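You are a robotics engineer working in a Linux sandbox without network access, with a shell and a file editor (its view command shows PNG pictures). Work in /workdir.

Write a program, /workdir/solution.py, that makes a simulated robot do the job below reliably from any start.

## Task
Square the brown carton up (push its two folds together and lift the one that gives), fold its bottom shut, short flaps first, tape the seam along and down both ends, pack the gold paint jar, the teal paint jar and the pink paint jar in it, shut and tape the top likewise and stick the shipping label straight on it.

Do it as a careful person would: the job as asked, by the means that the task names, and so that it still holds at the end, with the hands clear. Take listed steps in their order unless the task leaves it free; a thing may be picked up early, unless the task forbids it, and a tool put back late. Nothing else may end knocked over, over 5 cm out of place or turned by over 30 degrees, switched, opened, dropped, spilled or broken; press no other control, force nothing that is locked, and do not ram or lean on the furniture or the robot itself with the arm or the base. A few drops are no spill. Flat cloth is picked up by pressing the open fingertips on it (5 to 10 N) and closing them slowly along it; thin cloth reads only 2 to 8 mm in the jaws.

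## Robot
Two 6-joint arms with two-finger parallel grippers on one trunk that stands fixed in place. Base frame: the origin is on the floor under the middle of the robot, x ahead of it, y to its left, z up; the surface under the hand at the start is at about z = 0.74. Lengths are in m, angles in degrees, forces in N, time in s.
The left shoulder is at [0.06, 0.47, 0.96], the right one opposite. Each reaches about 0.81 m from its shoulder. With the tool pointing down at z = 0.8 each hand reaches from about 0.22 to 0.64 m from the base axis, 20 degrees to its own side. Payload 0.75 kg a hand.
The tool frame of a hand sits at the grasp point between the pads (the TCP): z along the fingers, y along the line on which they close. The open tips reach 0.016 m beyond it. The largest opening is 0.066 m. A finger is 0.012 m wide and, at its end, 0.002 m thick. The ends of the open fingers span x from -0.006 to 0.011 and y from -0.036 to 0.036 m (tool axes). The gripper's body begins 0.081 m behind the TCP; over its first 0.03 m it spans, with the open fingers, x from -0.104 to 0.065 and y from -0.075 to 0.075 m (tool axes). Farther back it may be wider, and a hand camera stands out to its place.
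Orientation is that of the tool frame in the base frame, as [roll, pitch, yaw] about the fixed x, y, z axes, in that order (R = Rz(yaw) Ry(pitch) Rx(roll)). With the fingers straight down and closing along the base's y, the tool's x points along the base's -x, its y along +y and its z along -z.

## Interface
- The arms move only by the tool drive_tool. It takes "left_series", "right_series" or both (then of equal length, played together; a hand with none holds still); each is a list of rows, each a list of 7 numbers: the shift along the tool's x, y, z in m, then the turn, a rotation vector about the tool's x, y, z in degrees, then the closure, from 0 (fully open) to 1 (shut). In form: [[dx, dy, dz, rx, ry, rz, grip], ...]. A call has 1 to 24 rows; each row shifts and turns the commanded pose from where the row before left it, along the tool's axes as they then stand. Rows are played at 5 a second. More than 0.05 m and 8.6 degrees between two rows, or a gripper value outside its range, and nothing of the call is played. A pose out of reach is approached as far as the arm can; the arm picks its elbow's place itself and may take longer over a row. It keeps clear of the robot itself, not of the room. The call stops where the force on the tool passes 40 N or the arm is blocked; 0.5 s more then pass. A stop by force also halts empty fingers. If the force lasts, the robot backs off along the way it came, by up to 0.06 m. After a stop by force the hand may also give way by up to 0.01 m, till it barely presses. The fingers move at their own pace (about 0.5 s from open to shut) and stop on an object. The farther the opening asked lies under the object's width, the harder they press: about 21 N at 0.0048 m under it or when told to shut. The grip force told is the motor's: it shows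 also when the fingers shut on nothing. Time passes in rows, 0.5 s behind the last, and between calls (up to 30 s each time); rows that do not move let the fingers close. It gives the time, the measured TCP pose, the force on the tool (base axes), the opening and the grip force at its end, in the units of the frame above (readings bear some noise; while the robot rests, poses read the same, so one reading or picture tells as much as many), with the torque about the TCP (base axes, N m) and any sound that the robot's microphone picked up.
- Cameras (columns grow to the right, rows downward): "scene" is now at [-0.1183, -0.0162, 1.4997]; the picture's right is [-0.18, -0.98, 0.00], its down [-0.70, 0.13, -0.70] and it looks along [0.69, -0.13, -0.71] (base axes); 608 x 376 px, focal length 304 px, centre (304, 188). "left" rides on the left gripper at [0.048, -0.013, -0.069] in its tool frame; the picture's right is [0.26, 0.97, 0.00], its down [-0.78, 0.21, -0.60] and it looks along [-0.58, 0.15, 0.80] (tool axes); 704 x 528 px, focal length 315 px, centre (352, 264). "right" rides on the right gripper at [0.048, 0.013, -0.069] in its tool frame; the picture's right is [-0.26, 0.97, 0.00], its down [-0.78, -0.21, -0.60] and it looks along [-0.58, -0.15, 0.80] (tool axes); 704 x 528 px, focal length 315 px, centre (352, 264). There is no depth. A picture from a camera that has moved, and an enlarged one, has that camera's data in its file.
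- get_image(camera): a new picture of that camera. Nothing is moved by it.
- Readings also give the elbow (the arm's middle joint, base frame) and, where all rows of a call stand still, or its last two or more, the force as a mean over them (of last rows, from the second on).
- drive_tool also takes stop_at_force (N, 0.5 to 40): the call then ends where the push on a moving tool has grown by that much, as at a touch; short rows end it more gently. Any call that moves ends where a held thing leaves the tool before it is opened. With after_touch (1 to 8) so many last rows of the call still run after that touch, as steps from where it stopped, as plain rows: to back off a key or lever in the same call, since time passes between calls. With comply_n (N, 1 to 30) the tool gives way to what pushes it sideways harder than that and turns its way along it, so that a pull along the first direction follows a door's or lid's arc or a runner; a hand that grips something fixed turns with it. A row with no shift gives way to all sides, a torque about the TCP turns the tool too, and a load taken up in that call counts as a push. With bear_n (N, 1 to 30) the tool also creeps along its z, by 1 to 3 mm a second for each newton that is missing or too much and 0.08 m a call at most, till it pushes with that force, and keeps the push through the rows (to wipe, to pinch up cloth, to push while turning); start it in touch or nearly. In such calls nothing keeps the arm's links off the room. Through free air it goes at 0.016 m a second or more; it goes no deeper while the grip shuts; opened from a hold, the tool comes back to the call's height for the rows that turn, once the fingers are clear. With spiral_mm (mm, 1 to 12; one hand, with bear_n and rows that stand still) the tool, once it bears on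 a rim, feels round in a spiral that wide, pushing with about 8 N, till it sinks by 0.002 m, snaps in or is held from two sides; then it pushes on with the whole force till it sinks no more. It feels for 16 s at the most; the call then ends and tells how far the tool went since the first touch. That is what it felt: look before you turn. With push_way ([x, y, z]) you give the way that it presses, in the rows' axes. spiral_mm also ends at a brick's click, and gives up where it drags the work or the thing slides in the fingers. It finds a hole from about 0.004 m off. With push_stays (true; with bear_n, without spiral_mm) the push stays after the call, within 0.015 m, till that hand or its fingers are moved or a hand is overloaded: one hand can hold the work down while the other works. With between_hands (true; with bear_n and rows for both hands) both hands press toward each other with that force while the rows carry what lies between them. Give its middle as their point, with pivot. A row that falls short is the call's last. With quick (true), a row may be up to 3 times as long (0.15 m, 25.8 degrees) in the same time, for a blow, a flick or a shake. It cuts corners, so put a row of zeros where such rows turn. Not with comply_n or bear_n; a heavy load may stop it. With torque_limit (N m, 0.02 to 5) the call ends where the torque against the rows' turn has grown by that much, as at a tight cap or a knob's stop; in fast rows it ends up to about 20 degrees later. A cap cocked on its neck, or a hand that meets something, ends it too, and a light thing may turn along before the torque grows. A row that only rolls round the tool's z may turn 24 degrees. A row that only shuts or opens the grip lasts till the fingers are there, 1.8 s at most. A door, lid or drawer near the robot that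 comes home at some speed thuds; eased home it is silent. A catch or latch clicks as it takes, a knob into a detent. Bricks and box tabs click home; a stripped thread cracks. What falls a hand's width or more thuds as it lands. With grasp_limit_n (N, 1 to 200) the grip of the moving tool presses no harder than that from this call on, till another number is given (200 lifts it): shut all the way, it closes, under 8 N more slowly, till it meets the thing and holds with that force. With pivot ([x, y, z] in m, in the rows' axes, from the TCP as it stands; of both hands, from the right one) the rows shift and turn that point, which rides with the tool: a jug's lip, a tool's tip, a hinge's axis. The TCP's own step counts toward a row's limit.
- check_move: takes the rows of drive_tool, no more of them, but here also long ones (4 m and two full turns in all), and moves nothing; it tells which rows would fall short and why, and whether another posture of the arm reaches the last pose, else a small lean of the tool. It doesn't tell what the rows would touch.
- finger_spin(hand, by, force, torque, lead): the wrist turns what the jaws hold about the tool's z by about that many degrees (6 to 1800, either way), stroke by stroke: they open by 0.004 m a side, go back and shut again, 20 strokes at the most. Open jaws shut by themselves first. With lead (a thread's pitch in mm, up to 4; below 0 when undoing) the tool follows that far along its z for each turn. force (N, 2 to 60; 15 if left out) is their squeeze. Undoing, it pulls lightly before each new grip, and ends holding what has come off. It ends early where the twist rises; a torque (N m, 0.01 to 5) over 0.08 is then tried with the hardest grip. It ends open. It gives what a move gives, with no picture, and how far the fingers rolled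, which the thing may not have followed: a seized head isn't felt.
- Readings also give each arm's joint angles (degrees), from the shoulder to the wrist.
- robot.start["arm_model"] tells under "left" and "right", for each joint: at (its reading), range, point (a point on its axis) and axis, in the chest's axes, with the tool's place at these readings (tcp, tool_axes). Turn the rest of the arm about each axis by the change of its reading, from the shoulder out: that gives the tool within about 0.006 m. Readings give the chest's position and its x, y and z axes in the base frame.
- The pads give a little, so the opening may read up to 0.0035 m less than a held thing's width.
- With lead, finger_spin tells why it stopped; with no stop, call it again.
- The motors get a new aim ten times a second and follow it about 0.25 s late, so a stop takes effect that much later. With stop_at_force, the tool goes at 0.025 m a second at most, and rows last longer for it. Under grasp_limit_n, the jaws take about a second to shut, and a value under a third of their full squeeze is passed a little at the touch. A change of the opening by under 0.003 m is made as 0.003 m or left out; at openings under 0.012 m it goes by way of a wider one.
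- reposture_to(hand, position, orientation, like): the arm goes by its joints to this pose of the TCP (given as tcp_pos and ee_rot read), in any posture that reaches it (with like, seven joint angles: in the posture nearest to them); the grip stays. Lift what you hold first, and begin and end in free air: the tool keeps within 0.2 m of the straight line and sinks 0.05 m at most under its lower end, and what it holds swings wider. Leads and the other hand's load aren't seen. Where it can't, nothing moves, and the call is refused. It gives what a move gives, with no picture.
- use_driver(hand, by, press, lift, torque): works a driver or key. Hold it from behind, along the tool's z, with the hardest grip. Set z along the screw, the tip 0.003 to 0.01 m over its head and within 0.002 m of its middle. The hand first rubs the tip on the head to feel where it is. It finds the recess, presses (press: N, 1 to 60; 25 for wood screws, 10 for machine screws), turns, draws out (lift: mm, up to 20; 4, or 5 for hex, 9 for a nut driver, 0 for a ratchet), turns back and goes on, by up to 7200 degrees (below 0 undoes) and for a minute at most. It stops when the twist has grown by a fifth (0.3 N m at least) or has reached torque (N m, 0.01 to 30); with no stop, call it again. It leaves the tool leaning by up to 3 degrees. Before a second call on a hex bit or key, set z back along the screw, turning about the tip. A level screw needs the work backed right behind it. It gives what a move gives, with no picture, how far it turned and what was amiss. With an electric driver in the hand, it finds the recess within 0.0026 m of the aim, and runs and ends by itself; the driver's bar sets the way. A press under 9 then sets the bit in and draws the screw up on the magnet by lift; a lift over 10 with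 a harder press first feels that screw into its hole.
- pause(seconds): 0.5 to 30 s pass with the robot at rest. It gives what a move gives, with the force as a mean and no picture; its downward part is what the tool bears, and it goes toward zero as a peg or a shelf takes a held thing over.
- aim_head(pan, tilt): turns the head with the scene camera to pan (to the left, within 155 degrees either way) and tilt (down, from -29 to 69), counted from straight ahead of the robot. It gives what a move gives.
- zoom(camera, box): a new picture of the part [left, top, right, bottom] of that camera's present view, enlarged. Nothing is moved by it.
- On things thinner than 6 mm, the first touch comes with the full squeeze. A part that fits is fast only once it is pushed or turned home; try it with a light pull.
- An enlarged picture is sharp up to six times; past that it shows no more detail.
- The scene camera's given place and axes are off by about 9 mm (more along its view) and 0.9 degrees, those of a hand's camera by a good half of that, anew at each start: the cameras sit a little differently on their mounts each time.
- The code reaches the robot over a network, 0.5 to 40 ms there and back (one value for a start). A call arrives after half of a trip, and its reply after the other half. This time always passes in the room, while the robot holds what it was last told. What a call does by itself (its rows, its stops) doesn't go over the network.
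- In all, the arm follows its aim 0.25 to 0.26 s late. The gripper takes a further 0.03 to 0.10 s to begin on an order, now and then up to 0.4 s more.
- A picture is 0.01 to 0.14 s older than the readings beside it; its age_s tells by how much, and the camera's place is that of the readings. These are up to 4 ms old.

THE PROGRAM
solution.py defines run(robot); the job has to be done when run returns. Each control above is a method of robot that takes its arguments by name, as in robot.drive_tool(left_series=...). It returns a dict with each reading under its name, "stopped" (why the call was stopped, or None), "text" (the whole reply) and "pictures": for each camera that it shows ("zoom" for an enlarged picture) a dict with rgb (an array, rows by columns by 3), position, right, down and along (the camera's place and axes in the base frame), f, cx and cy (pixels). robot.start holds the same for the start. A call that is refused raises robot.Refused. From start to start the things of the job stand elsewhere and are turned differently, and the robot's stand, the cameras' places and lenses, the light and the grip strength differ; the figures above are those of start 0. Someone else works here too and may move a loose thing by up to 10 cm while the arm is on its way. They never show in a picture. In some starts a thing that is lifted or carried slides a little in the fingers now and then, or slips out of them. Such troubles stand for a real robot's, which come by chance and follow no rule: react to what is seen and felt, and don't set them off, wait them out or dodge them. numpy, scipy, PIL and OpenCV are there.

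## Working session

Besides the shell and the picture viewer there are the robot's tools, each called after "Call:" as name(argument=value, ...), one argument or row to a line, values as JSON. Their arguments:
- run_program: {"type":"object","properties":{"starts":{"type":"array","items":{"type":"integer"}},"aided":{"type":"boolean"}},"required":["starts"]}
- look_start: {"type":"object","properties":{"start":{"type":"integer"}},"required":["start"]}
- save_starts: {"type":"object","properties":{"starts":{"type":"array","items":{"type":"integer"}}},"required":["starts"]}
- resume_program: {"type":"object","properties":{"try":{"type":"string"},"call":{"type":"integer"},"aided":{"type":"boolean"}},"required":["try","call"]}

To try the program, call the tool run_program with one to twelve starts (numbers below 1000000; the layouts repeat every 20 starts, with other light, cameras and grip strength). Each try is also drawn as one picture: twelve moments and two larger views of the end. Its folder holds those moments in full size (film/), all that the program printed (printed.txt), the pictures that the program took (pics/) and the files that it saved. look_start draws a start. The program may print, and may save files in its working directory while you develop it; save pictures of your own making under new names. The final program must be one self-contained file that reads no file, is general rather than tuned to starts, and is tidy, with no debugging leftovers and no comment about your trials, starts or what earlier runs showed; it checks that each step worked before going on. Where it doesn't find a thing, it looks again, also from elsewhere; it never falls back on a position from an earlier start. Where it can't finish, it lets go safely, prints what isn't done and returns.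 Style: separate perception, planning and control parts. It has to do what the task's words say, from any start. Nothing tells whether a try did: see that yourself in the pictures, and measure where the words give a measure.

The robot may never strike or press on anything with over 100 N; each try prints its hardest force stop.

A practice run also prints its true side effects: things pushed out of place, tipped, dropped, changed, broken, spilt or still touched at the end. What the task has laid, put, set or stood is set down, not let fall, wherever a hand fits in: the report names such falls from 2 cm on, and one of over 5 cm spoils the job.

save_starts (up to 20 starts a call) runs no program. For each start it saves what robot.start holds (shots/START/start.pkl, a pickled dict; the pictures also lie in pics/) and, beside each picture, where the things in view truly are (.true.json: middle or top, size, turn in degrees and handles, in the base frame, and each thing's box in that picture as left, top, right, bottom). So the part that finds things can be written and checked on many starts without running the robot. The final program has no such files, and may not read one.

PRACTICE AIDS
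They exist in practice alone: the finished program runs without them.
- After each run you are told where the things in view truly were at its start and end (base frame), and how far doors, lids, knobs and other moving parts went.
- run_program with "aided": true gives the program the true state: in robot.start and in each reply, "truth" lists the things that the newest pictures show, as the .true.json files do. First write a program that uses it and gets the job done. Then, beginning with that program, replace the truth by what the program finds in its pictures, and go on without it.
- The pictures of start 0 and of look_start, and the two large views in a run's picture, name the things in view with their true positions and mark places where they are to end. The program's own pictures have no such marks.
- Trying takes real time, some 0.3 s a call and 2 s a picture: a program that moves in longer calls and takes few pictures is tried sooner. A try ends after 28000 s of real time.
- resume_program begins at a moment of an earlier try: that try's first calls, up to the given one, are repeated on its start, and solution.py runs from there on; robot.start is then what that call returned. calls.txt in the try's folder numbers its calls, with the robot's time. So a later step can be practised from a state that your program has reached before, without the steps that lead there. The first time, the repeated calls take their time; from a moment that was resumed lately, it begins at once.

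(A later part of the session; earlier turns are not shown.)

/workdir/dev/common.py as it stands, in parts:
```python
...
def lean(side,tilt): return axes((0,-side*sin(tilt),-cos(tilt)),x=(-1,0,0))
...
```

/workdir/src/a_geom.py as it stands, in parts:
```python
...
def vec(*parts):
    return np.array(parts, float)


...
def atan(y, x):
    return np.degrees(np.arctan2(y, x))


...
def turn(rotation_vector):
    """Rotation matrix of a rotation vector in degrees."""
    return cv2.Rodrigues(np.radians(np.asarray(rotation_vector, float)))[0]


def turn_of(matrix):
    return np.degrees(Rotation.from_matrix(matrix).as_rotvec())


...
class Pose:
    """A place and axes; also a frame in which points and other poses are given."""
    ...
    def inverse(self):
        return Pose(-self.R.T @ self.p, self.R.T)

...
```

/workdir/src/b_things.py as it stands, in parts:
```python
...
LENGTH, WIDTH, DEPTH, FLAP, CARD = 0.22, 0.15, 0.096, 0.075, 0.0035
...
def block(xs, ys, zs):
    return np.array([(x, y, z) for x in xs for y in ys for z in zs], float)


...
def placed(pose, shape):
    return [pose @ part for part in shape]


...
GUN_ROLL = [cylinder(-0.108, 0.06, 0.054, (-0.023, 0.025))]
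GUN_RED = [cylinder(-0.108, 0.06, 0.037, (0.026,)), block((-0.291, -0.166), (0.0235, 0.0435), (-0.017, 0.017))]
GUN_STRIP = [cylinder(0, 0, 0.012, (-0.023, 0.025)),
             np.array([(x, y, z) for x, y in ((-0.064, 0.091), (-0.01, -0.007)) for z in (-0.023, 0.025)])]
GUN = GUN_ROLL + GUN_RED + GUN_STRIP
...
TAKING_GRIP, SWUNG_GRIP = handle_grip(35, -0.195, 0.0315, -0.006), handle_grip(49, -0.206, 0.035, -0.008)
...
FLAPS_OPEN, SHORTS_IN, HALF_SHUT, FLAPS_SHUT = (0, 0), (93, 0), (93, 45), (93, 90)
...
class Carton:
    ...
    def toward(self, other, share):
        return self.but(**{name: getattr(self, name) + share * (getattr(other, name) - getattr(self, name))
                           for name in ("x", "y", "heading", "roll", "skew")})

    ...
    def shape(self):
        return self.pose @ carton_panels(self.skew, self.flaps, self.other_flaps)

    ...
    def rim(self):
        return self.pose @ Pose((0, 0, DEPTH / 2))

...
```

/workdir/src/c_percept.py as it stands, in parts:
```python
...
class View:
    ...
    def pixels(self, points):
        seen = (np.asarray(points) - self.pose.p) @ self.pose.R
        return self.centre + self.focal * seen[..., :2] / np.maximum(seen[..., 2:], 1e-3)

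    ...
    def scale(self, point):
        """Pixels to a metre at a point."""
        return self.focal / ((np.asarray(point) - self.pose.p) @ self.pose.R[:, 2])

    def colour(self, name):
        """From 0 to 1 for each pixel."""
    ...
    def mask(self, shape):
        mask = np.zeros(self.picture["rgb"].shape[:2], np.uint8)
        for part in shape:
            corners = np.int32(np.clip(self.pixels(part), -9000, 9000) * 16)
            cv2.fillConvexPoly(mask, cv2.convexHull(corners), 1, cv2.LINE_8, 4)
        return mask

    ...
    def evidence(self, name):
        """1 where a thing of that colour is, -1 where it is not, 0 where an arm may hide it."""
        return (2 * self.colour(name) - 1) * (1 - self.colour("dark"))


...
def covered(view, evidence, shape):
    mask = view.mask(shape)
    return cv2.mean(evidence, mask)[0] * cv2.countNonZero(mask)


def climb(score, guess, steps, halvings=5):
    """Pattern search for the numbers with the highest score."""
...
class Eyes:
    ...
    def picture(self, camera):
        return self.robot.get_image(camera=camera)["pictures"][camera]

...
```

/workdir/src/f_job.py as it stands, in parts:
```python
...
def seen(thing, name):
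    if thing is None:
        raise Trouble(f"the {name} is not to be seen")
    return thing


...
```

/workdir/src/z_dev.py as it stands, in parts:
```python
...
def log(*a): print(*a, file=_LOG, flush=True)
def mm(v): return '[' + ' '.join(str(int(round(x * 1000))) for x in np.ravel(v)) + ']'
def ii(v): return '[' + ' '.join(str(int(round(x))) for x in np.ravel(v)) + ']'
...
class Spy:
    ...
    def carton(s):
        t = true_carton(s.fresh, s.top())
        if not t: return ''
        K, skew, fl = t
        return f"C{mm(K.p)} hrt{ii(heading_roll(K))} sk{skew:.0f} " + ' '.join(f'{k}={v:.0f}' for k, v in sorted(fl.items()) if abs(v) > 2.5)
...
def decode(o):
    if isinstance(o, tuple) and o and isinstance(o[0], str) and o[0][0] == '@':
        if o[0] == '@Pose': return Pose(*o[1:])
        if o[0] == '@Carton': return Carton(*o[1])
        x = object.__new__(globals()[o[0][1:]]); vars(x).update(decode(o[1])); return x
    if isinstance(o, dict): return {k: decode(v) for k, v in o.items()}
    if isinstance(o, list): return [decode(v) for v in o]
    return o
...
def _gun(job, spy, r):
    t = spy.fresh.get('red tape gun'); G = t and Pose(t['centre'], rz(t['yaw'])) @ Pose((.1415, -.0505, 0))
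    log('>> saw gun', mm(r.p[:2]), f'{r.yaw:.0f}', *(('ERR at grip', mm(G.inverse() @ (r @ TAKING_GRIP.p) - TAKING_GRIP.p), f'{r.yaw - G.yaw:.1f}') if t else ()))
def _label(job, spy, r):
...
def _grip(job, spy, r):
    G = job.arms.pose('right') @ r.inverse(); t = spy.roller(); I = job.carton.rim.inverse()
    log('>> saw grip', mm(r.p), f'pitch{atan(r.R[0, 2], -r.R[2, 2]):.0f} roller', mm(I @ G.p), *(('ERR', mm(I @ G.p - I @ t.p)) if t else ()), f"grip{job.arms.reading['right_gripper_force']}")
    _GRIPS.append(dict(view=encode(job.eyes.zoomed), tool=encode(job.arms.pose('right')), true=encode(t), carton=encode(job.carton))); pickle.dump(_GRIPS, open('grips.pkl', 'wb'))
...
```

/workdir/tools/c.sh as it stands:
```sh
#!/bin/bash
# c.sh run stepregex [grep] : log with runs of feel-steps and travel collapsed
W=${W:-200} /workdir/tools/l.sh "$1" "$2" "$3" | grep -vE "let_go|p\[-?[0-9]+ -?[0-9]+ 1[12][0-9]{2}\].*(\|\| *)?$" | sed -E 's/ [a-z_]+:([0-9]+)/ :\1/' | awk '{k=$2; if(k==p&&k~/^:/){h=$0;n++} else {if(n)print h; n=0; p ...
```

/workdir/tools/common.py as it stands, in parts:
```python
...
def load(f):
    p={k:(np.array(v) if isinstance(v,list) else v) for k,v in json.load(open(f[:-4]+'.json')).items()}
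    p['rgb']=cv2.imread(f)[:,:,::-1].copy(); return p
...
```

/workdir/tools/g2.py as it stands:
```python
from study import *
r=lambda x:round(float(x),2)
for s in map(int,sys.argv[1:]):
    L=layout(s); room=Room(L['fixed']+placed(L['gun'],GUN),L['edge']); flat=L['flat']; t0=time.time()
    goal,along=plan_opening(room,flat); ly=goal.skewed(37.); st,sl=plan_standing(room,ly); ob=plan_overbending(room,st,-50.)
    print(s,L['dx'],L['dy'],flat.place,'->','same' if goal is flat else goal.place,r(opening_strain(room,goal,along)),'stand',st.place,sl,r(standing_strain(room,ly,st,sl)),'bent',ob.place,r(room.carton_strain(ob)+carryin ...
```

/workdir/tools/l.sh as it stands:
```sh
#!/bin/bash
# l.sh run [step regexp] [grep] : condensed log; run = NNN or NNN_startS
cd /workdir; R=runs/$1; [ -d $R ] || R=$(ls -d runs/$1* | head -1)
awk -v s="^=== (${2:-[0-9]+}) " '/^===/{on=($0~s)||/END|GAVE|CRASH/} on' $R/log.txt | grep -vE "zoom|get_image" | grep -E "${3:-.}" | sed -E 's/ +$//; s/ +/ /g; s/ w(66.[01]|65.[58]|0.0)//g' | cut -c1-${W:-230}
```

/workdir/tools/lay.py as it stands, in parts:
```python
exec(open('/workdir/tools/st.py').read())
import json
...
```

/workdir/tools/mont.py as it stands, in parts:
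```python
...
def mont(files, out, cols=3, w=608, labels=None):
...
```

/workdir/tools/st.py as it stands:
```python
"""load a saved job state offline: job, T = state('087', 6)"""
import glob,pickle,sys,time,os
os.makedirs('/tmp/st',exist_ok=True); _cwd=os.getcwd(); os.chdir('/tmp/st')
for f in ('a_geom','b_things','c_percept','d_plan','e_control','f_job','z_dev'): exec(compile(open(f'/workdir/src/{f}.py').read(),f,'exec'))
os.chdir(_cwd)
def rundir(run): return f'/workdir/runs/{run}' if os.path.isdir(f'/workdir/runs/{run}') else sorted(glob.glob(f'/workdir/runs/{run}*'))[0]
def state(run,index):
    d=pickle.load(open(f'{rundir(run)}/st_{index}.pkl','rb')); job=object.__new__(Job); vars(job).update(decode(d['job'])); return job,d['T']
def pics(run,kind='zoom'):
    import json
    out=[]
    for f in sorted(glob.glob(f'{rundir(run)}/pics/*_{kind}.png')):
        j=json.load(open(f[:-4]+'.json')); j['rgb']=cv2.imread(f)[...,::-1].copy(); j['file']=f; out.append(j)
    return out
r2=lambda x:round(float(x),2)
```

View /workdir/v/a.png

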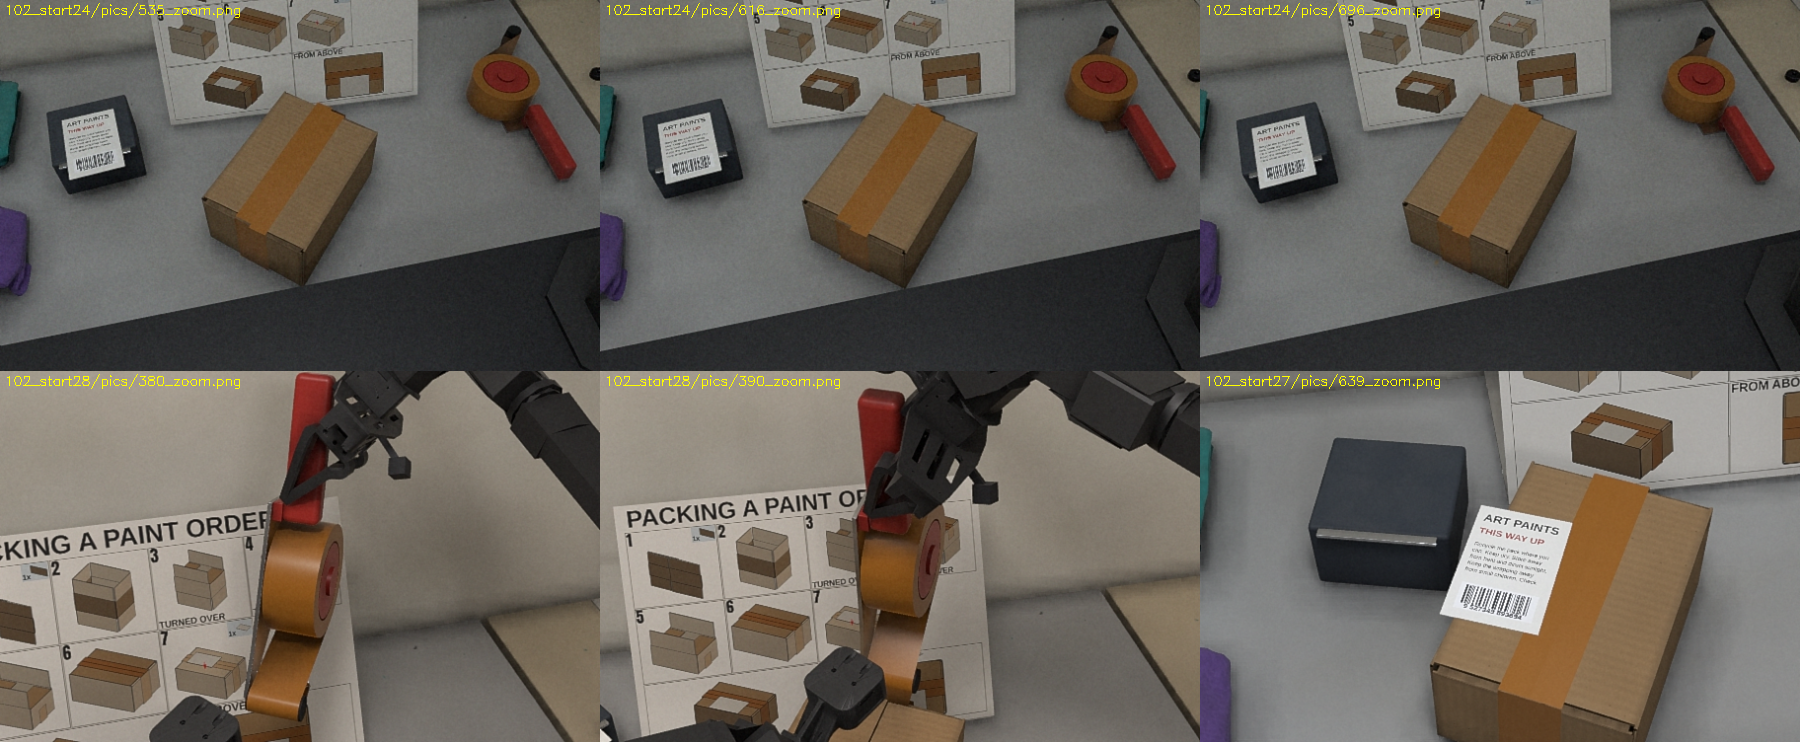

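```bash
cd /workdir && tools/c.sh 102_start27 17 | sed -E 's/\|\| C\[[^]]*\] hrt\[[^]]*\] sk[-0-9]+( [a-z]{3}=[0-9]+)*//' | cut -c1-150; grep -E "saw label|saw gun|saw (gold|teal|pink)" runs/102_start2[3-9]/log.txt | grep ERR | cut -c10-100 | head -50
```

```text
=== 17 stick the label on (after call 524, t=1050.8, real 1989)
>> saw carton [385 -118] h63.2 roll0 sk-4.9 fl90 ERR [-1 1 2] h1.1 sk-5.0
>> saw label [567 9] -8 ERR [0 1 0] 0.0
>> plan_label [31.5, -2.0] 0.007 strain 0.01 (0s)
#529 :1891 |l p[443 752 1306] e[0 1 1] F[-8 -2 -8] label[567 8 815] yaw-8 tilt0 z[814 816]
#531 :1891 |l p[544 9 884] e[0 -1 1] F[2 -3 4]  label[567 8 815] yaw-8 tilt0 z[814 816]
#532 :1892 |l p[543 10 848] e[0 -1 -1] F[0 0 4] label[567 8 815] yaw-8 tilt0 z[814 816]
#533 :1894 |l p[543 10 846] e[-1 -1 0] F[-1 1 4] label[567 8 815] yaw-8 tilt0 z[814 816]
#541 :1894 |l p[543 9 832] e[0 -2 3] F[-9 13 6] label[567 8 815] yaw-8 tilt0 z[814 816]
#542 :1896 |l p[470 19 829] e[0 -2 4] F[-3 3 4] w35.0  label[567 8 815] yaw-8 tilt0 z[814 816]
#543 :1897 |l p[469 20 824] e[0 -1 -1] F[1 -3 3] w35.0 label[567 8 815] yaw-8 tilt0 z[814 816]
#544 :1898 |l p[516 14 823] e[-1 0 -2] F[-8 11 5] w35.0  label[567 8 815] yaw-8 tilt0 z[814 816]
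#545 :1899 |l p[519 14 823] e[-1 1 -2] F[-9 10 5] w35.0 label[567 8 815] yaw-8 tilt0 z[814 816]
#560 :1899 |l p[549 6 821] e[-4 -3 -4] F[-22 20 9] w35.4 label[567 8 815] yaw-8 tilt0 z[814 816]
#561 :1901 |l p[536 12 828] e[3 0 3] F[16 -18 -2] w8.5 label[560 9 836] yaw-8 tilt35 z[815 857]
#562 :1902 |l p[439 26 864] e[0 1 -3] F[7 -11 -6]  label[470 22 841] yaw-8 tilt25 z[815 868]
#563 :1902 |l p[422 29 872] e[1 1 -2] F[7 -11 -6]  label[451 24 845] yaw-8 tilt30 z[815 875]
#564 :1904 |l p[421 28 933] e[1 1 -2] F[1 0 -6]  label[441 22 894] yaw-8 tilt47 z[852 937]
#565 :1918 |l p[380 -81 944] e[1 0 -2] F[-3 11 4]  label[10 52 135]rel yaw5 tilt29 z[898 951]
#566 :1920 |l p[366 -73 853] e[1 2 -3] F[0 1 4]  label[0 55 60]rel yaw6 tilt10 z[838 862]
>> filled card 0.04
#570 :1923 |r p[432 -112 1043] e[1 -2 -1] F[-13 -9 -6] label[-1 55 59]rel yaw6 tilt6 z[838 859]
#571 :1923 |r p[433 -111 906] e[1 -1 -1] F[2 1 4]  label[-1 55 59]rel yaw6 tilt5 z[838 859]
#572 :1924 |r p[433 -112 870] e[2 -2 -2] F[2 1 4]  label[-1 55 58]rel yaw6 tilt5 z[838 859]
#573 :1925 |r p[433 -111 854] e[2 -1 3] F[1 0 8] label[-1 55 59]rel yaw6 tilt5 z[840 858]
#574 :1926 |l p[329 -54 859] e[2 1 -3] F[4 -12 -8] w11.9  label[-5 57 51]rel yaw5 tilt0 z[840 843]
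#575 :1927 |l p[292 -35 895] e[1 2 -4] F[3 -11 -7] w11.9  label[-5 57 51]rel yaw5 tilt0 z[840 843]
#577 :1928 |l p[209 826 1418] e[1 -1 0] F[2 0 -5] w11.9 label[-5 56 52]rel yaw5 tilt0 z[840 844]
#579 :1930 |r p[401 -94 853] e[1 0 2] F[5 0 10]  label[-5 56 50]rel yaw5 tilt0 z[839 840]
#580 :1930 |r p[366 -77 853] e[2 -1 2] F[4 0 8]  label[-5 56 50]rel yaw5 tilt0 z[839 840]
#581 :1931 |r p[366 -77 890] e[1 0 -1] F[0 0 -6]  label[-6 56 50]rel yaw5 tilt0 z[840 840]
=== 19 END (after call 585, t=1156.6, real 2501)
start23/log.txt:>> saw label [560 246] -13 ERR [3 -2 0] 0.5
start23/log.txt:>> saw gold [441 158] ERR [-1 -3] tilt 0
start23/log.txt:>> saw teal [393 259] ERR [-1 -3] tilt 0
start23/log.txt:>> saw pink [308 223] ERR [-1 -4] tilt 0
start23/log.txt:>> saw pink [254 170] ERR [-2 -5] tilt 0
start24/log.txt:>> saw label [473 153] 6 ERR [0 -1 0] 0.2
start24/log.txt:>> saw gold [352 196] ERR [-2 -2] tilt 0
start24/log.txt:>> saw teal [247 98] ERR [-3 -1] tilt 0
start24/log.txt:>> saw pink [354 42] ERR [-2 -1] tilt 0
start24/log.txt:>> saw gold [359 537] ERR [-1 -2] tilt 0
start24/log.txt:>> saw teal [358 638] ERR [0 -3] tilt 0
start24/log.txt:>> saw pink [459 518] ERR [0 -3] tilt 0
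start25/log.txt:>> saw label [618 70] 18 ERR [0 -2 0] -0.5
start25/log.txt:>> saw gold [416 120] ERR [-2 -2] tilt 0
start25/log.txt:>> saw teal [327 73] ERR [-2 -1] tilt 0
start25/log.txt:>> saw pink [447 38] ERR [-3 -1] tilt 0
start26/log.txt:>> saw label [548 96] -2 ERR [0 3 0] 0.5
start26/log.txt:>> saw gold [331 -7] ERR [-4 3] tilt 0
start26/log.txt:>> saw teal [346 178] ERR [-3 2] tilt 0
start26/log.txt:>> saw pink [417 83] ERR [-2 3] tilt 0
start27/log.txt:>> saw label [567 9] -8 ERR [0 1 0] -0.2
start27/log.txt:>> saw gold [289 5] ERR [-2 0] tilt 0
start27/log.txt:>> saw teal [439 114] ERR [-2 0] tilt 0
start27/log.txt:>> saw pink [450 15] ERR [-1 1] tilt 0
start27/log.txt:>> saw gold [358 441] ERR [-1 -2] tilt 0
start27/log.txt:>> saw teal [458 420] ERR [-1 -1] tilt 0
start27/log.txt:>> saw pink [357 547] ERR [0 -2] tilt 0
start27/log.txt:>> saw label [567 9] -8 ERR [0 1 0] 0.0
start28/log.txt:>> saw label [591 203] 36 ERR [1 -2 0] -0.5
start28/log.txt:>> saw gold [354 221] ERR [-2 -3] tilt 0
start28/log.txt:>> saw teal [449 154] ERR [-1 -1] tilt 0
start28/log.txt:>> saw pink [459 323] ERR [0 -3] tilt 0
start29/log.txt:>> saw label [546 98] 27 ERR [-4 0 0] 0.2
start29/log.txt:>> saw gold [361 97] ERR [-5 0] tilt 0
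start29/log.txt:>> saw teal [281 204] ERR [-5 0] tilt 0
start29/log.txt:>> saw pink [405 192] ERR [-5 0] tilt 0
```

```bash
cd /workdir && W=170 tools/l.sh 102_start29 8 | sed -n '/saw gun/,/fold_longs/p' | sed -E 's/\|\| C.*//' | head -22; grep -h "saw gun" runs/102_start2[3-9]/log.txt | tr '\n' ';' | sed 's/>> saw gun//g'; echo; for s in 26 28; do grep -E "set_square:17(1[0-9]|0[5-9])|saw carton|plan_|SAYS" <(W=250 tools/l.sh 102_start$s 6) | sed -E 's/\|l p[^|]*\|r p[^|]*//' | cut -c1-120; done; grep -h -A0 -E "^=== 7|saw carton.*roll0" runs/102_start2[3479]/log.txt | grep -B2 "=== 7" | cut -c1-100
```

```text
>> saw gun [595 -548] 7
#222 hover_over_gun:1794 |r p[416 -531 988] e[0 0 2] F[-1 -2 5]
#223 hover_over_gun:1794 |r p[398 -542 868] e[0 1 0] F[-2 0 2]
#224 hover_over_gun:1795 |r p[399 -543 819] e[1 0 1] F[1 0 4]
>> filled vivid 0.96
#227 take_gun:1806 |r p[401 -543 764] e[3 0 1] F[-6 2 5] w21.8
#228 take_gun:1808 |r p[400 -543 817] e[2 -1 -58] r[0 0 -9] F[2 0 0]
#228 !! stopped in row 7 (right hand): the held thing left the tool; the commanded pose is now the measured one
>> SAYS Trying to shut and tape the bottom: the tape gun is not in the hand.
#229 let_go:1941 |l p[336 -53 967] e[1 -4 30] r[-3 -1 0] F[1 1 -4] w47.8 |r p[400 -544 820] e[0 -1 1] F[0 -2 -6] 
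#230 let_go:1949 |l p[323 -33 1003] e[-1 -3 33] r[-3 -2 0] F[6 -11 0] w55.9 |r p[380 -550 853] e[2 0 1] F[9 -4 -6] w8.1
#231 let_go:1951 |l p[510 557 1226] e[-11 10 4] r[-3 -2 0] F[10 1 7] w55.9 |r p[403 -652 1217] e[-4 1 4] F[-4 5 -8] w8.1 ||
#232 let_go:1951 |l p[328 767 1275] e[-12 13 -14] r[-4 -2 0] F[5 5 6] w55.9 |r p[386 -689 1308] e[-5 1 3] F[-5 6 -7] w8.1
>> saw carton [371 -87] h50.0 roll0 sk4.9 fl45 ERR [-3 1 -1] h0.3 sk2.4
#237 fold_longs:1774 |l p[551 331 1196] e[1 2 1] F[-7 0 -3] w65.9 |r p[480 -376 1179] e[1 -2 3] F[-1 0 4] w48.0 
>> saw gun [588 -541] 9
#254 hover_over_gun:1794 |r p[408 -529 987] e[-1 1 1] F[0 -1 5] 
#255 hover_over_gun:1794 |r p[390 -539 869] e[0 1 1] F[0 -1 3]
#256 hover_over_gun:1795 |r p[392 -540 820] e[1 0 1] F[1 -1 3]
>> filled vivid 0.96
#259 take_gun:1806 |r p[394 -540 764] e[3 0 0] F[-5 2 6] w21.8 
#260 take_gun:1808 |r p[388 -540 869] e[-2 0 -6] F[2 1 -13] w21.7
 [564 -452] 5; [564 -451] 5; [555 -378] 23; [555 -377] 23; [555 -378] 23; [556 -380] 23; [556 -379] 23; [598 -551] 2; [599 -549] 2; [597 -572] -2; [598 -570] -2; [597 -570] -2; [596 -569] -2; [602 -568] -1; [601 -568] -1; [599 -568] -1; [603 -589] 2; [602 -588] 2; [603 -583] 3; [602 -584] 2; [601 -585] 2; [606 -569] 2; [605 -571] 2; [608 -569] 2; [608 -570] 2; [611 -568] 3; [605 -648] -3; [605 -648] -3; [602 -667] -6; [602 -667] -6; [606 -666] -6; [581 -445] 10; [581 -447] 10; [585 -423] 14; [585 -423] 14; [587 -423] 14; [587 -422] 14; [579 -424] 14; [595 -552] 6; [595 -548] 7; [588 -541] 9; [595 -556] 5; [595 -556] 5; [595 -558] 4;
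>> saw carton [312 21] h11.1 roll0 sk27.6 fl0 ERR [-3 3 -1] h0.9 sk0.9
>> plan_taping C[370 -80]h54 strain 0.01 (1s)
>> plan_overbending C[370 -50]h-5 strain 0.00 (0s)
#166 set_square:1706 || C[318 18 864] hrt[13 0 0] sk32 lbf=-4 rbf=-4
#167 set_square:1709 || C[370 -61 865] hrt[17 1 0] sk-34 lbf=-9 rbf=-5
#168 set_square:1709 || C[369 -81 865] hrt[57 0 0] sk5 lbf=-8 rbf=-4
#169 set_square:1710 || C[367 -81 864] hrt[57 0 0] sk6
#170 set_square:1711 ||
#171 set_square:1711 
>> saw carton [365 -78] h57.5 roll0 sk9.4 fl0 ERR [-2 3 -1] h0.6 sk2.9
>> SAYS Trying to square the carton: the carton is not square.
>> saw carton [364 -78] h57.5 roll0 sk8.6 fl0 ERR [-3 3 -1] h0.6 sk2.1
>> plan_taping C[370 -80]h54 strain 0.01 (1s)
>> plan_overbending C[370 -50]h-8 strain 0.00 (0s)
#188 set_square:1706 || C[363 -81 864] hrt[56 0 0] sk10 lbf=-7 rbf=-4
#189 set_square:1709 || C[369 -69 870] hrt[27 0 0] sk-26 lbf=-9 rbf=-7
#190 set_square:1709 || C[369 -82 866] hrt[53 0 1] sk2 lbf=-7 rbf=-5
#191 set_square:1710 || C[369 -81 864] hrt[54 0 0] sk2
#192 set_square:1711 ||
#193 set_square:1711 
>> saw carton [366 -78] h54.1 roll0 sk4.9 fl0 ERR [-3 3 -1] h0.6 sk2.7
>> saw carton [350 -12] h32.5 roll0 sk31.0 fl0 ERR [2 -2 -1] h0.2 sk1.3
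>> plan_taping C[370 -80]h54 strain 0.01 (1s)
>> plan_overbending C[370 -50]h-5 strain 0.00 (0s)
#145 set_square:1706 || C[351 -16 864] hrt[35 0 0] sk34 lbf=-6 rbf=-6
#146 set_square:1709 || C[370 -66 867] hrt[17 1 0] sk-36 lbf=-10 rbf=-5
#147 set_square:1709 || C[368 -86 865] hrt[58 1 0] sk4 lbf=-8 rbf=-5
#148 set_square:1710 || C[366 -88 864] hrt[58 0 0] sk5
#149 set_square:1711 ||
#150 set_square:1711 
>> saw carton [367 -90] h58.2 roll0 sk6.8 fl0 ERR [1 -2 -1] h0.3 sk1.8
>> SAYS Trying to square the carton: the carton is not square.
>> saw carton [367 -90] h58.2 roll0 sk6.8 fl0 ERR [1 -2 -1] h0.3 sk1.8
>> plan_taping C[370 -80]h54 strain 0.01 (1s)
>> plan_overbending C[370 -50]h-8 strain 0.00 (0s)
#167 set_square:1706 || C[369 -92 864] hrt[58 0 0] sk7 lbf=-8 rbf=-6
#168 set_square:1709 || C[374 -65 869] hrt[23 -1 1] sk-31 lbf=-10 rbf=-8
#169 set_square:1709 || C[373 -82 865] hrt[54 0 1] sk1 lbf=-8 rbf=-5
#170 set_square:1710 || C[373 -82 864] hrt[55 0 0] sk2
#171 set_square:1711 ||
#172 set_square:1711 
>> saw carton [373 -83] h54.9 roll0 sk3.4 fl0 ERR [0 -1 -1] h0.2 sk1.9
--
>> saw carton [370 -77] h54.5 roll0 sk-0.4 fl0 ERR [-3 -3 -1] h0.6 sk2.0
=== 7 fold the bottom's short flaps (after call 211, t=351.1, real 564)
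--
--
>> saw carton [359 -86] h54.9 roll0 sk4.5 fl0 ERR [0 -1 -1] h0.1 sk1.9
=== 7 fold the bottom's short flaps (after call 169, t=302.0, real 475)
--
--
>> saw carton [362 -87] h56.0 roll0 sk4.5 fl0 ERR [1 0 -1] h0.6 sk2.8
=== 7 fold the bottom's short flaps (after call 208, t=380.8, real 637)
--
--
>> saw carton [373 -77] h50.4 roll0 sk2.2 fl0 ERR [-3 1 -1] h0.3 sk1.0
=== 7 fold the bottom's short flaps (after call 187, t=335.6, real 571)
```

```bash
cd /workdir && cat > tools/gripfit.py <<'E'
exec(open('tools/st.py').read())
import re as _re
def data(runs):
    D=[]
    for r in runs:
        if not os.path.exists(r+'/grips.pkl'): continue
        G=pickle.load(open(r+'/grips.pkl','rb')); T=[]; last=None
        for l in open(r+'/log.txt'):
            if m:=_re.search(r'roller\[(-?\d+) (-?\d+) (-?\d+)\] lean(-?\d+)',l): last=vec(*map(float,m.groups()))
            if l.startswith('>> saw grip'): T.append(last)
        for g,t in zip(G,T): D.append((r[-7:],decode(g['view']),decode(g['tool']),decode(g['carton']),t))
    return D
def report(D,fit,show=True):
    E={0:[],1:[],2:[]}
    for r,v,tool,c,t in D:
        g=fit(v,tool); k=0 if t[0]>140 else 1 if t[0]>0 else 2
        if g is None: print(r,'none'); continue
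        e=(c.rim.inverse()@(tool@g.inverse()).p)*1000-t[:3]; E[k].append(e)
        if show: print(r,k,t,np.round(e))
    for k in E: print(k,len(E[k]),'mean',np.round(np.mean(E[k],0),1),'sd',np.round(np.std(E[k],0),1),'max',np.round(np.abs(E[k]).max(0)))
E
cat > /tmp/g.py <<'E'
exec(open('tools/gripfit.py').read())
D=data(sorted(glob.glob('runs/10[012]_*')))
print(len(D))
print('nominal'); report(D,lambda v,t:SWUNG_GRIP,False)
print('old'); report(D,find_grip,False)
def make(usual,w=0.0001,scale_own=False):
  def fit(view, tool):
    brown, tape, red = (view.evidence(name) for name in ("brown", "tape", "red"))
    layers = [(np.maximum(brown, red), GUN_ROLL), (tape, GUN_STRIP), (red, GUN_RED)]
    def gun(x):
        grip=TAKING_GRIP.toward(SWUNG_GRIP, 0.5 + x[6])
        return tool @ Pose((0,0,0),grip.R.T) @ Pose(x[:3], turn(x[3:6])) @ Pose(-grip.p)
    def score(x):
        g=gun(x)
        area = sum(covered(view, evidence, placed(g, shape)) for evidence, shape in layers) / view.scale(g@(-.12,0,0) if scale_own else tool.p) ** 2
        return area - w * np.sum((x / usual) ** 2)
    best = max((climb(score, np.r_[np.zeros(6), swing], usual, 3) for swing in (-0.5, 0.5)), key=lambda result: result[1])[0]
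    return gun(best).inverse() @ tool
  return fit
for u,w,s in (((.013,.003,.004,2.5,2.5,1,.5),1e-4,False),((.013,.002,.004,2.5,2.5,.7,.5),3e-4,False)):
    t=time.time(); print(u,w,s); report(D,make(vec(*u),w,s),False); print(time.time()-t)
E
timeout 560 python3 /tmp/g.py
```

```text
37
nominal
0 19 mean [ -7.9  10.5 -11.1] sd [ 6.6 16.8 14.1] max [23. 33. 28.]
1 10 mean [  0.1  24.2 -16.6] sd [ 3.  18.1  1.9] max [ 5. 40. 20.]
2 8 mean [ 6.6 36.4 -5.9] sd [ 2.2 15.4  7.5] max [11. 53. 19.]
old
0 19 mean [-1.6 -3.  -2.9] sd [7.3 3.1 7.9] max [17.  8. 19.]
1 10 mean [-5.2  2.  -8.1] sd [6.3 2.4 2.6] max [15.  6. 13.]
2 8 mean [3.3 0.8 5.5] sd [2.4 3.8 2.7] max [ 7.  7. 11.]
(0.013, 0.003, 0.004, 2.5, 2.5, 1, 0.5) 0.0001 False
0 19 mean [-2.5 -3.6 -0.3] sd [7.1 3.7 5.6] max [18. 10. 11.]
1 10 mean [-1.8  2.1 -3.9] sd [2.5 2.4 1.6] max [6. 5. 7.]
2 8 mean [1.7 3.1 1.6] sd [2.  2.  4.3] max [5. 8. 7.]
45.90836524963379
(0.013, 0.002, 0.004, 2.5, 2.5, 0.7, 0.5) 0.0003 False
0 19 mean [-2.9 -3.5 -0.9] sd [7.2 3.  6.3] max [19.  9. 12.]
1 10 mean [-0.1  2.7 -5.4] sd [2.8 2.4 2.4] max [ 5.  7. 10.]
2 8 mean [ 1.1  4.2 -0.5] sd [2.2 2.3 6.3] max [ 5.  8. 11.]
44.60754466056824
```

```bash
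cd /workdir && python3 - <<'E'
s=open('/tmp/g.py').read()
s=s[:s.index("for u,w,s in")].replace("print('nominal'); report(D,lambda v,t:SWUNG_GRIP,False)\nprint('old'); report(D,find_grip,False)\n","")
s+='''
fit=make(vec(.02,.003,.004,2.5,2.5,1,.5))
ims=[]; seenr=set()
for r,v,tool,c,t in D:
    if t[0]<140 or r in seenr: continue
    seenr.add(r); g=fit(v,tool); G=tool@g.inverse()
    print(r,t,np.round((c.rim.inverse()@G.p)*1000-t[:3]),mm(g.p),ii(turn_of(g.R@SWUNG_GRIP.R.T)),'lean',round(atan((c.rim.R.T@G.R)[0,0],-(c.rim.R.T@G.R)[2,0])))
    im=v.picture['rgb'][...,::-1].copy()
    for part in placed(G,GUN): cv2.polylines(im,[cv2.convexHull(np.int32(v.pixels(part)*16))],True,(0,255,0),1,cv2.LINE_AA,4)
    ims.append(im[:,im.shape[1]//2-110:im.shape[1]//2+110])
sys.path.insert(0,'tools'); from mont import mont
mont(ims,'v/a.png',4,440)
'''
open('/tmp/g2.py','w').write(s)
E
python3 /tmp/g2.py
```

```text
37
start25 [179. -33.  51. -21.] [-2. -5. -3.] [-188 32 -3] [1 12 0] lean -20
start23 [187. -37.  19. -14.] [-18.  -9.  10.] [-208 32 -5] [0 12 0] lean -20
start24 [172. -18.  47. -20.] [ 3. -7. -2.] [-190 32 -6] [1 7 0] lean -20
start26 [170.   3.  27. -18.] [-3. -1.  2.] [-206 35 -4] [-2 0 0] lean -20
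start27 [175.  15.  49. -21.] [-1. -6. -3.] [-186 35 -8] [2 -4 0] lean -20
start28 [157. -19.  19. -19.] [-5. -2. -0.] [-201 35 -10] [-1 0 0] lean -20
start29 [169. -13.  56. -22.] [ 6. -3. -7.] [-186 32 -2] [1 6 0] lean -20
```

View /workdir/v/a.png

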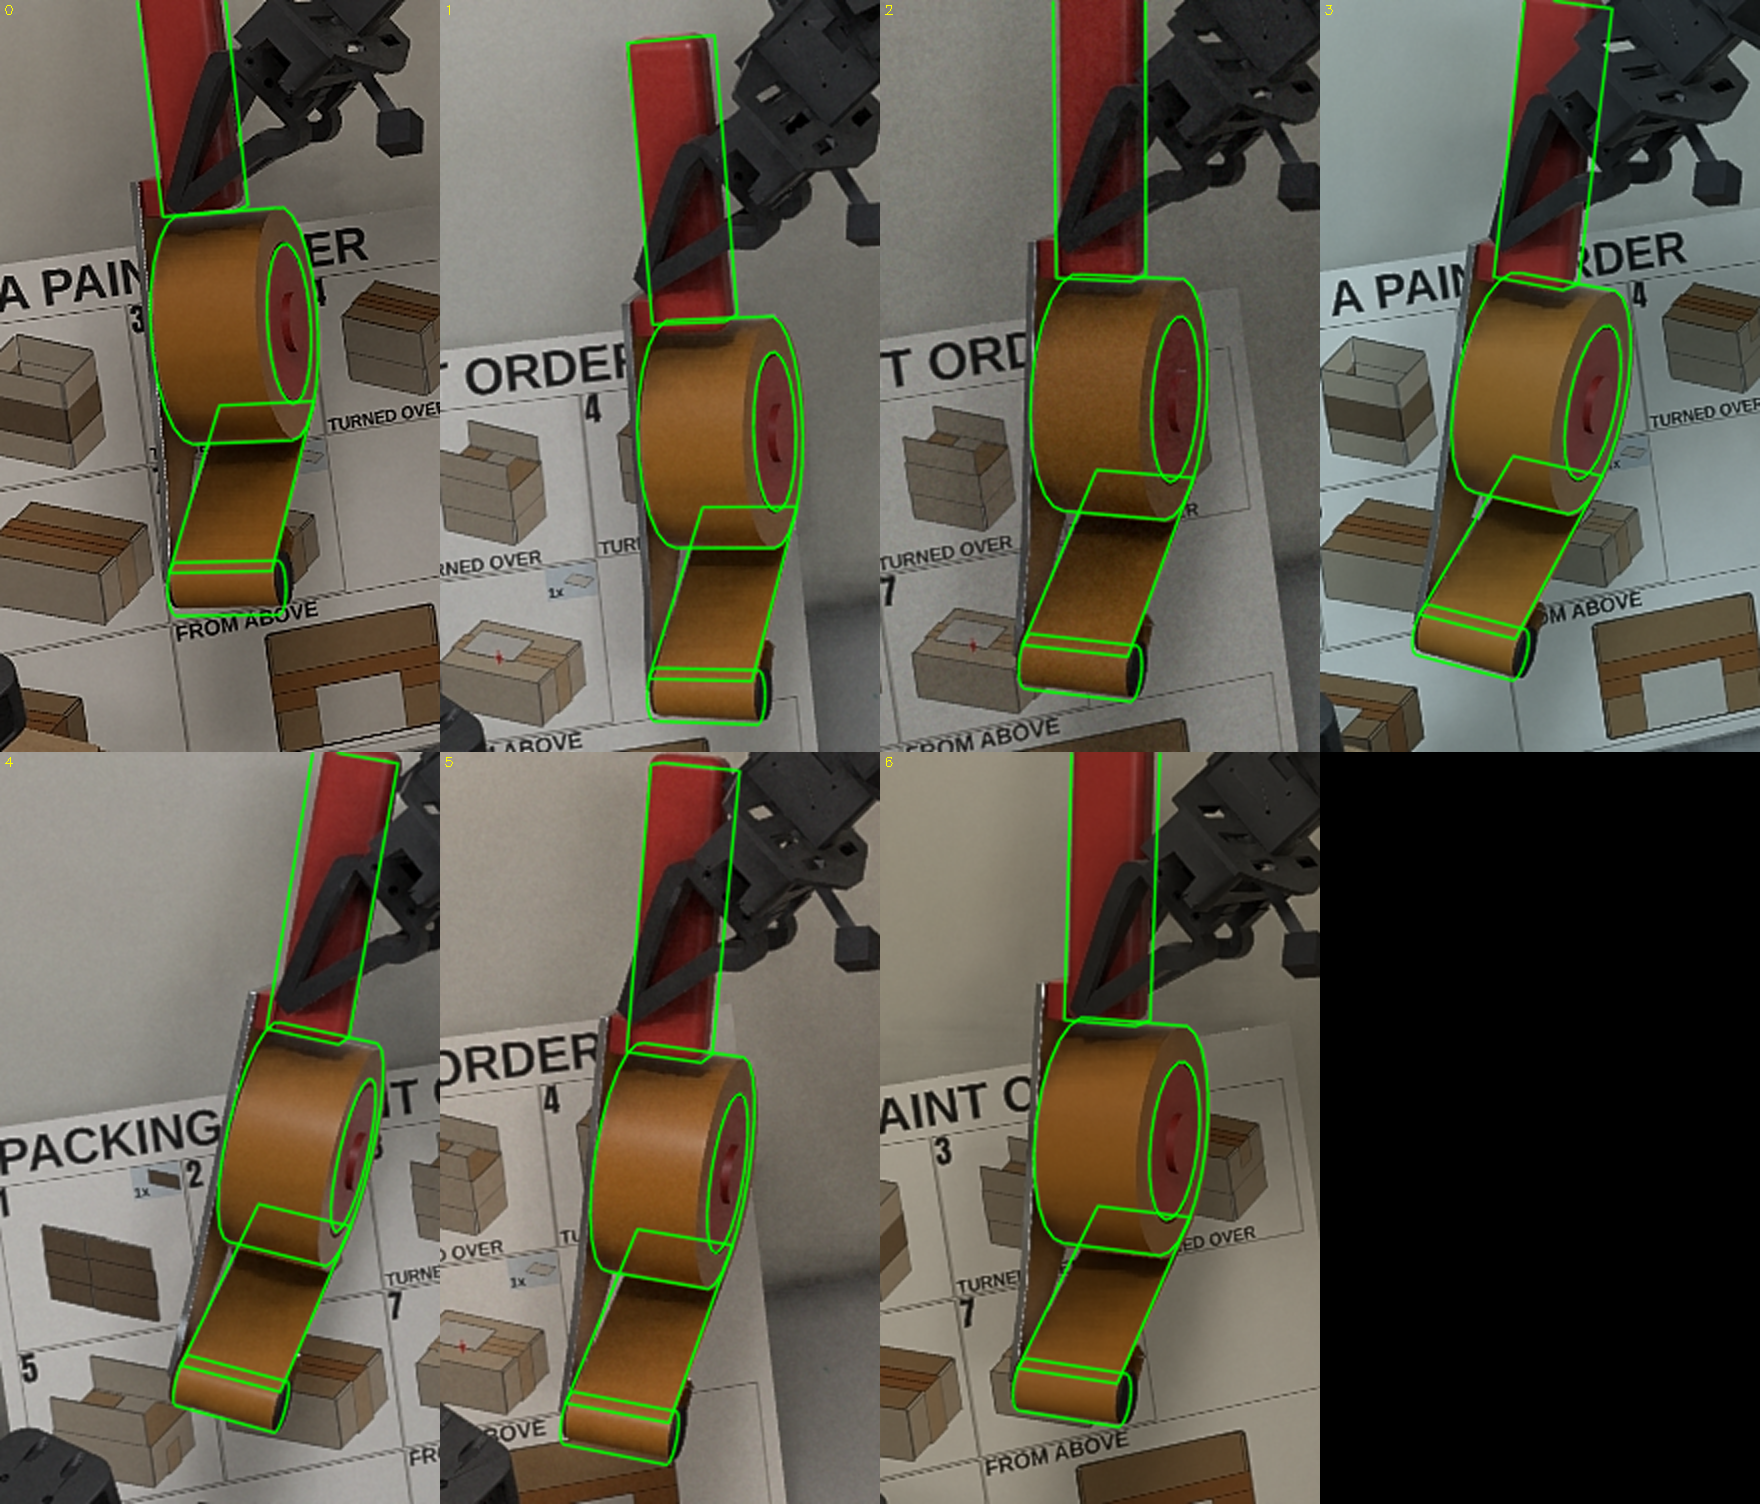

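```bash
cd /workdir && tools/c.sh 102_start20 5 | cut -c1-150 | head -24; tools/c.sh 102_start25 9 | sed -E 's/ [a-z]{3}=[-0-9]+//g' | cut -c1-190 | head -16;  tools/c.sh 102_start24 9 | sed -E 's/ [a-z]{3}=[-0-9]+//g' | cut -c1-190 | head -16
```

```text
=== 5 stand the carton up (after call 136, t=229.8, real 358)
>> saw carton [348 -177] h-11.2 roll-90 sk40.4 fl0 ERR [-1 1 2] h-0.6 sk-2.3
>> plan_standing C[330 47]h28 54.375 strain 0.80 (5s)
#139 :1676 |l p[192 821 1348] e[0 -2 2] F[-3 -1 -6] w65.9
#141 :1676 |l p[228 -75 862] e[0 -1 2] F[-1 -3 3] w65.9 || C[350 -181 795] hrt[-12 -90 0] sk48
#142 :1677 |l p[244 -65 845] e[-1 0 0] F[2 -19 -2] w65.9 || C[355 -182 789] hrt[-18 -90 0] sk53
>> SAYS Trying to stand the carton up: the carton was moved.
>> saw carton [355 -181] h-18.8 roll-90 sk52.0 fl0 ERR [0 1 1] h-0.9 sk-1.6
>> plan_standing C[322 55]h30 52.5 strain 0.91 (3s)
#154 :1676 |l p[241 -73 840] e[-5 0 -1] F[0 -2 3] w65.9 || C[356 -183 785] hrt[-19 -90 0] sk57
#155 :1677 |l p[263 -64 829] e[-2 0 0] F[1 -16 -4] w65.9 || C[367 -186 779] hrt[-27 -90 0] sk62
>> SAYS Trying to stand the carton up: the carton was moved.
>> saw carton [367 -186] h-27.0 roll-90 sk61.8 fl0 ERR [0 1 0] h0.0 sk-0.0
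>> plan_standing C[317 67]h35 55.427 strain 2.91 (4s)
#167 :1676 |l p[269 -72 824] e[-2 0 1] F[0 -3 4] w65.9 || C[366 -187 774] hrt[-28 -90 0] sk66
#168 :1677 |l p[285 -66 814] e[-7 -3 1] F[-1 -10 1] w65.9 || C[366 -188 771] hrt[-28 -90 0] sk69
#169 :1678 |l p[288 -65 813] e[-3 -2 0] F[-4 -4 4] w65.9 || C[366 -187 772] hrt[-28 -90 0] sk68
#172 :1680 |l p[300 -14 910] e[1 -1 -3] F[0 -4 -6] w2.7 || C[376 -124 835] hrt[-12 -79 -1] sk22 bbf=6 lbf=-9
#173 :1683 |l p[276 174 993] e[5 3 6] F[16 -6 10] w2.7 || C[308 88 880] hrt[37 -15 2] sk32 bbf=4 ftf=4 lbf=-12
#174 :1684 |l p[276 175 992] e[6 4 7] F[15 -4 15] w2.7 || C[308 89 880] hrt[37 -15 2] sk32 bbf=4 ftf=4 lbf=-12
#175 :1684 |l p[276 174 991] e[6 4 8] F[11 -2 18] w3.0 || C[308 89 880] hrt[37 -15 2] sk32 bbf=4 ftf=5 lbf=-12
#176 :1685 |l p[274 172 1034] e[4 2 -4] F[2 -1 -7] w65.6 || C[263 107 899] hrt[-21 -26 -16] sk30 lbf=-8
>> saw carton [157 511] h35.4 roll-90 sk27.6 fl0 ERR [-104 -35 -57] h6.5 sk-17.1
>> SAYS Trying to stand the carton up: the carton does not stand.
=== 9 tip the carton on its side (after call 265, t=517.9, real 954)
>> saw carton [371 -94] h52.6 roll-180 sk-3.4 fl0 ERR [0 -1 -1] h0.5 sk-2.4
>> plan_hug C[411 -40]h4 {'left': np.float64(49.5), 'right': np.float64(42.0)} strain 0.00 (11s)
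#270 :1727 |l p[234 2 979] e[0 0 -1] F[0 -2 3] w65.9 |r p[506 -200 980] e[0 -1 0] F[4 0 4] w65.9 || C[370 -93 864] hrt[52 -180 0] sk-1
#271 :1727 |l p[232 4 948] e[-1 0 -1] F[0 -2 3] w65.9 |r p[503 -201 948] e[0 -1 0] F[4 0 3] w65.9
#272 :1728 |l p[251 -10 868] e[0 -1 -1] F[-1 10 3] w65.9 |r p[486 -188 866] e[0 -1 -1] F[15 4 -5] w65.9
#275 :1732 |l p[252 -12 868] e[-1 -1 0] F[-2 11 3] w65.9 |r p[484 -186 867] e[0 -1 -1] F[14 3 -5] w65.9
#289 :1732 |l p[270 -32 867] e[-7 -2 -2] F[-8 18 3] w65.9 |r p[466 -174 867] e[7 -7 0] F[19 -1 -6] w65.9 || C[378 -102 865] hrt[55 -180 0] sk-1
#290 :1734 |l p[270 -35 867] e[-10 -3 -2] F[-10 20 4] w65.9 |r p[467 -175 868] e[11 -11 1] F[21 -3 -5] w65.9 || C[378 -105 865] hrt[55 -180 -1] sk-1
#291 :1736 |l p[362 40 893] e[8 0 -11] F[-16 24 2] w65.9 |r p[453 -191 899] e[14 -29 -3] r[-1 -3 -2] F[-3 -25 2] w65.7 || C[406 -78 883] hrt[23 -155 0] sk-1
#292 :1736 |l p[423 86 825] e[13 16 -7] F[-11 18 4] w65.9 |r p[427 -171 835] e[4 -21 4] F[-4 -18 11] w65.9 || C[413 -41 864] hrt[8 -180 0] sk-1
#293 :1737 |l p[414 127 830] e[8 4 -2] F[11 -6 -6] w65.9 |r p[419 -208 830] e[-8 -5 -1] F[12 4 -6] w65.9 || C[409 -40 864] hrt[7 -180 0] sk-1
#294 :1738 |l p[414 136 923] e[9 3 -1] F[-1 0 -7] w65.9 |r p[420 -219 922] e[-8 -5 -1] F[-1 1 -6] w65.9 || C[409 -40 864] hrt[7 -180 0] sk-1
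>> saw carton [455 -39] h7.8 roll-90 sk-3.4 fl0 ERR [46 1 -46] h0.3 sk-2.3
=== GAVE UP
=== 9 tip the carton on its side (after call 261, t=513.2, real 904)
>> saw carton [358 -98] h50.0 roll-180 sk1.5 fl0 ERR [1 0 -1] h0.8 sk-0.9
>> plan_hug C[403 -179]h3 {'left': np.float64(46.62295527032377), 'right': np.float64(41.93887132539922)} strain 0.01 (21s)
#266 :1727 |l p[226 5 983] e[1 0 3] F[0 -2 4] |r p[488 -210 982] e[1 -1 2] F[3 -1 4] || C[357 -97 864] hrt[49 -180 0] sk2
#267 :1727 |l p[226 6 950] e[1 -1 1] F[0 -2 4] |r p[485 -210 948] e[1 -1 1] F[3 -1 4]
#268 :1728 |l p[242 -7 869] e[0 0 1] F[-1 11 3] |r p[468 -197 864] e[1 -1 -3] F[14 3 -5]
#271 :1732 |l p[244 -8 869] e[0 0 0] F[-1 11 3] |r p[466 -196 865] e[0 -1 -3] F[13 2 -6]
#283 :1732 |l p[260 -25 867] e[-4 0 -1] F[-6 14 3] |r p[450 -182 865] e[4 -5 -2] F[16 1 -6] || C[365 -96 864] hrt[45 -180 0] sk2
#284 :1734 |l p[260 -28 865] e[-7 0 -3] F[-9 19 3] |r p[451 -183 865] e[8 -8 -2] F[18 -2 -6] || C[366 -97 864] hrt[45 -180 0] sk2
#285 :1736 |l p[349 -34 891] e[4 6 -12] F[-15 25 0] |r p[433 -272 900] e[5 -18 -2] F[-5 -15 2] || C[393 -153 888] hrt[18 -125 7] sk2
#286 :1736 |l p[421 -54 823] e[19 11 -9] F[-18 28 4] |r p[411 -308 827] e[-2 -14 -4] F[-11 -15 4] || C[408 -181 825] hrt[2 -90 3] sk2
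#287 :1737 |l p[405 -14 831] e[5 -4 0] F[13 -10 -6] |r p[412 -347 829] e[-3 0 -2] F[-12 1 3] || C[405 -179 819] hrt[2 -90 0] sk2
#288 :1738 |l p[404 -2 923] e[5 -2 0] F[-2 0 -5] |r p[412 -356 920] e[-4 1 -2] F[-2 1 -6]
>> saw carton [406 -180] h2.2 roll-90 sk1.5 fl0 ERR [1 -1 0] h-0.1 sk-0.9
=== GAVE UP
```

```bash
cd /workdir && cat > /tmp/t.py <<'E'
exec(open('tools/st.py').read())
def pieces(carton,y): return [carton.rim@p for p in [block((u, u + 0.04), (y-0.006, y+0.006), (CARD,)) for u in np.arange(-0.1, 0.08, 0.04)]+[block((-LENGTH / 2 - CARD,), (y-0.006, y+0.006), (-0.034, -0.012))]]
for run,idx in (('102_start24',9),('102_start27',9),('102_start25',9),('102_start24',16),('102_start27',17)):
    job,T=state(run,idx); S=pickle.load(open(rundir(run)+'/seen.pkl','rb'))
    for s in S:
        c=decode(s['found'])
        if c is None or not (c.flaps==FLAPS_SHUT and c.roll==0): continue
        v=decode(s['view']); v.colour('tape')
        if v.colour('dark')[v.mask(c.shape)>0].mean()>.05: continue
        if (idx==9)!=c.is_tube: continue
        m=lambda y,ch:np.array([cv2.mean(v.hsv[ch],v.mask([p]))[0] for p in pieces(c,y)])
        print(run,s['n'],'sat',m(0,1).round(2),'ratio',(m(0,1)/((m(.055,1)+m(-.055,1))/2)).round(2),'sides',(m(.055,1)/m(-.055,1)).round(2))
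E
python3 /tmp/t.py; cp runs/102_start27/pics/622_zoom.png v/a.png
```

```text
102_start27 299 sat [0.69 0.7  0.7  0.7  0.7  0.64] ratio [1.73 1.74 1.75 1.76 1.77 1.55] sides [1.02 1.01 1.02 1.01 1.   1.03]
102_start25 263 sat [0.71 0.71 0.72 0.72 0.72 0.65] ratio [1.74 1.74 1.75 1.76 1.76 1.5 ] sides [1.01 1.01 1.02 1.01 1.01 1.03]
102_start24 483 sat [0.67 0.68 0.69 0.71 0.71 0.58] ratio [1.64 1.66 1.7  1.72 1.77 1.41] sides [1.   1.   1.   1.   1.   1.02]
102_start24 492 sat [0.67 0.67 0.69 0.71 0.71 0.58] ratio [1.65 1.64 1.7  1.74 1.77 1.44] sides [0.98 1.   1.   1.   1.01 1.02]
102_start24 561 sat [0.66 0.67 0.69 0.71 0.71 0.58] ratio [1.62 1.63 1.69 1.73 1.75 1.4 ] sides [1.   1.   1.   1.   1.01 0.98]
102_start24 570 sat [0.67 0.67 0.69 0.71 0.71 0.59] ratio [1.64 1.64 1.68 1.74 1.76 1.43] sides [0.98 0.99 1.   1.01 1.01 0.98]
102_start24 639 sat [0.66 0.68 0.7  0.71 0.72 0.61] ratio [1.62 1.66 1.71 1.74 1.76 1.49] sides [0.99 1.   1.01 1.   1.02 1.02]
102_start27 522 sat [0.65 0.68 0.69 0.7  0.7  0.62] ratio [1.63 1.68 1.71 1.73 1.76 1.52] sides [0.99 0.99 1.   0.99 1.   1.  ]
102_start27 526 sat [0.66 0.67 0.69 0.7  0.7  0.62] ratio [1.63 1.67 1.71 1.74 1.75 1.53] sides [0.99 1.   1.   0.99 1.   1.01]
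```

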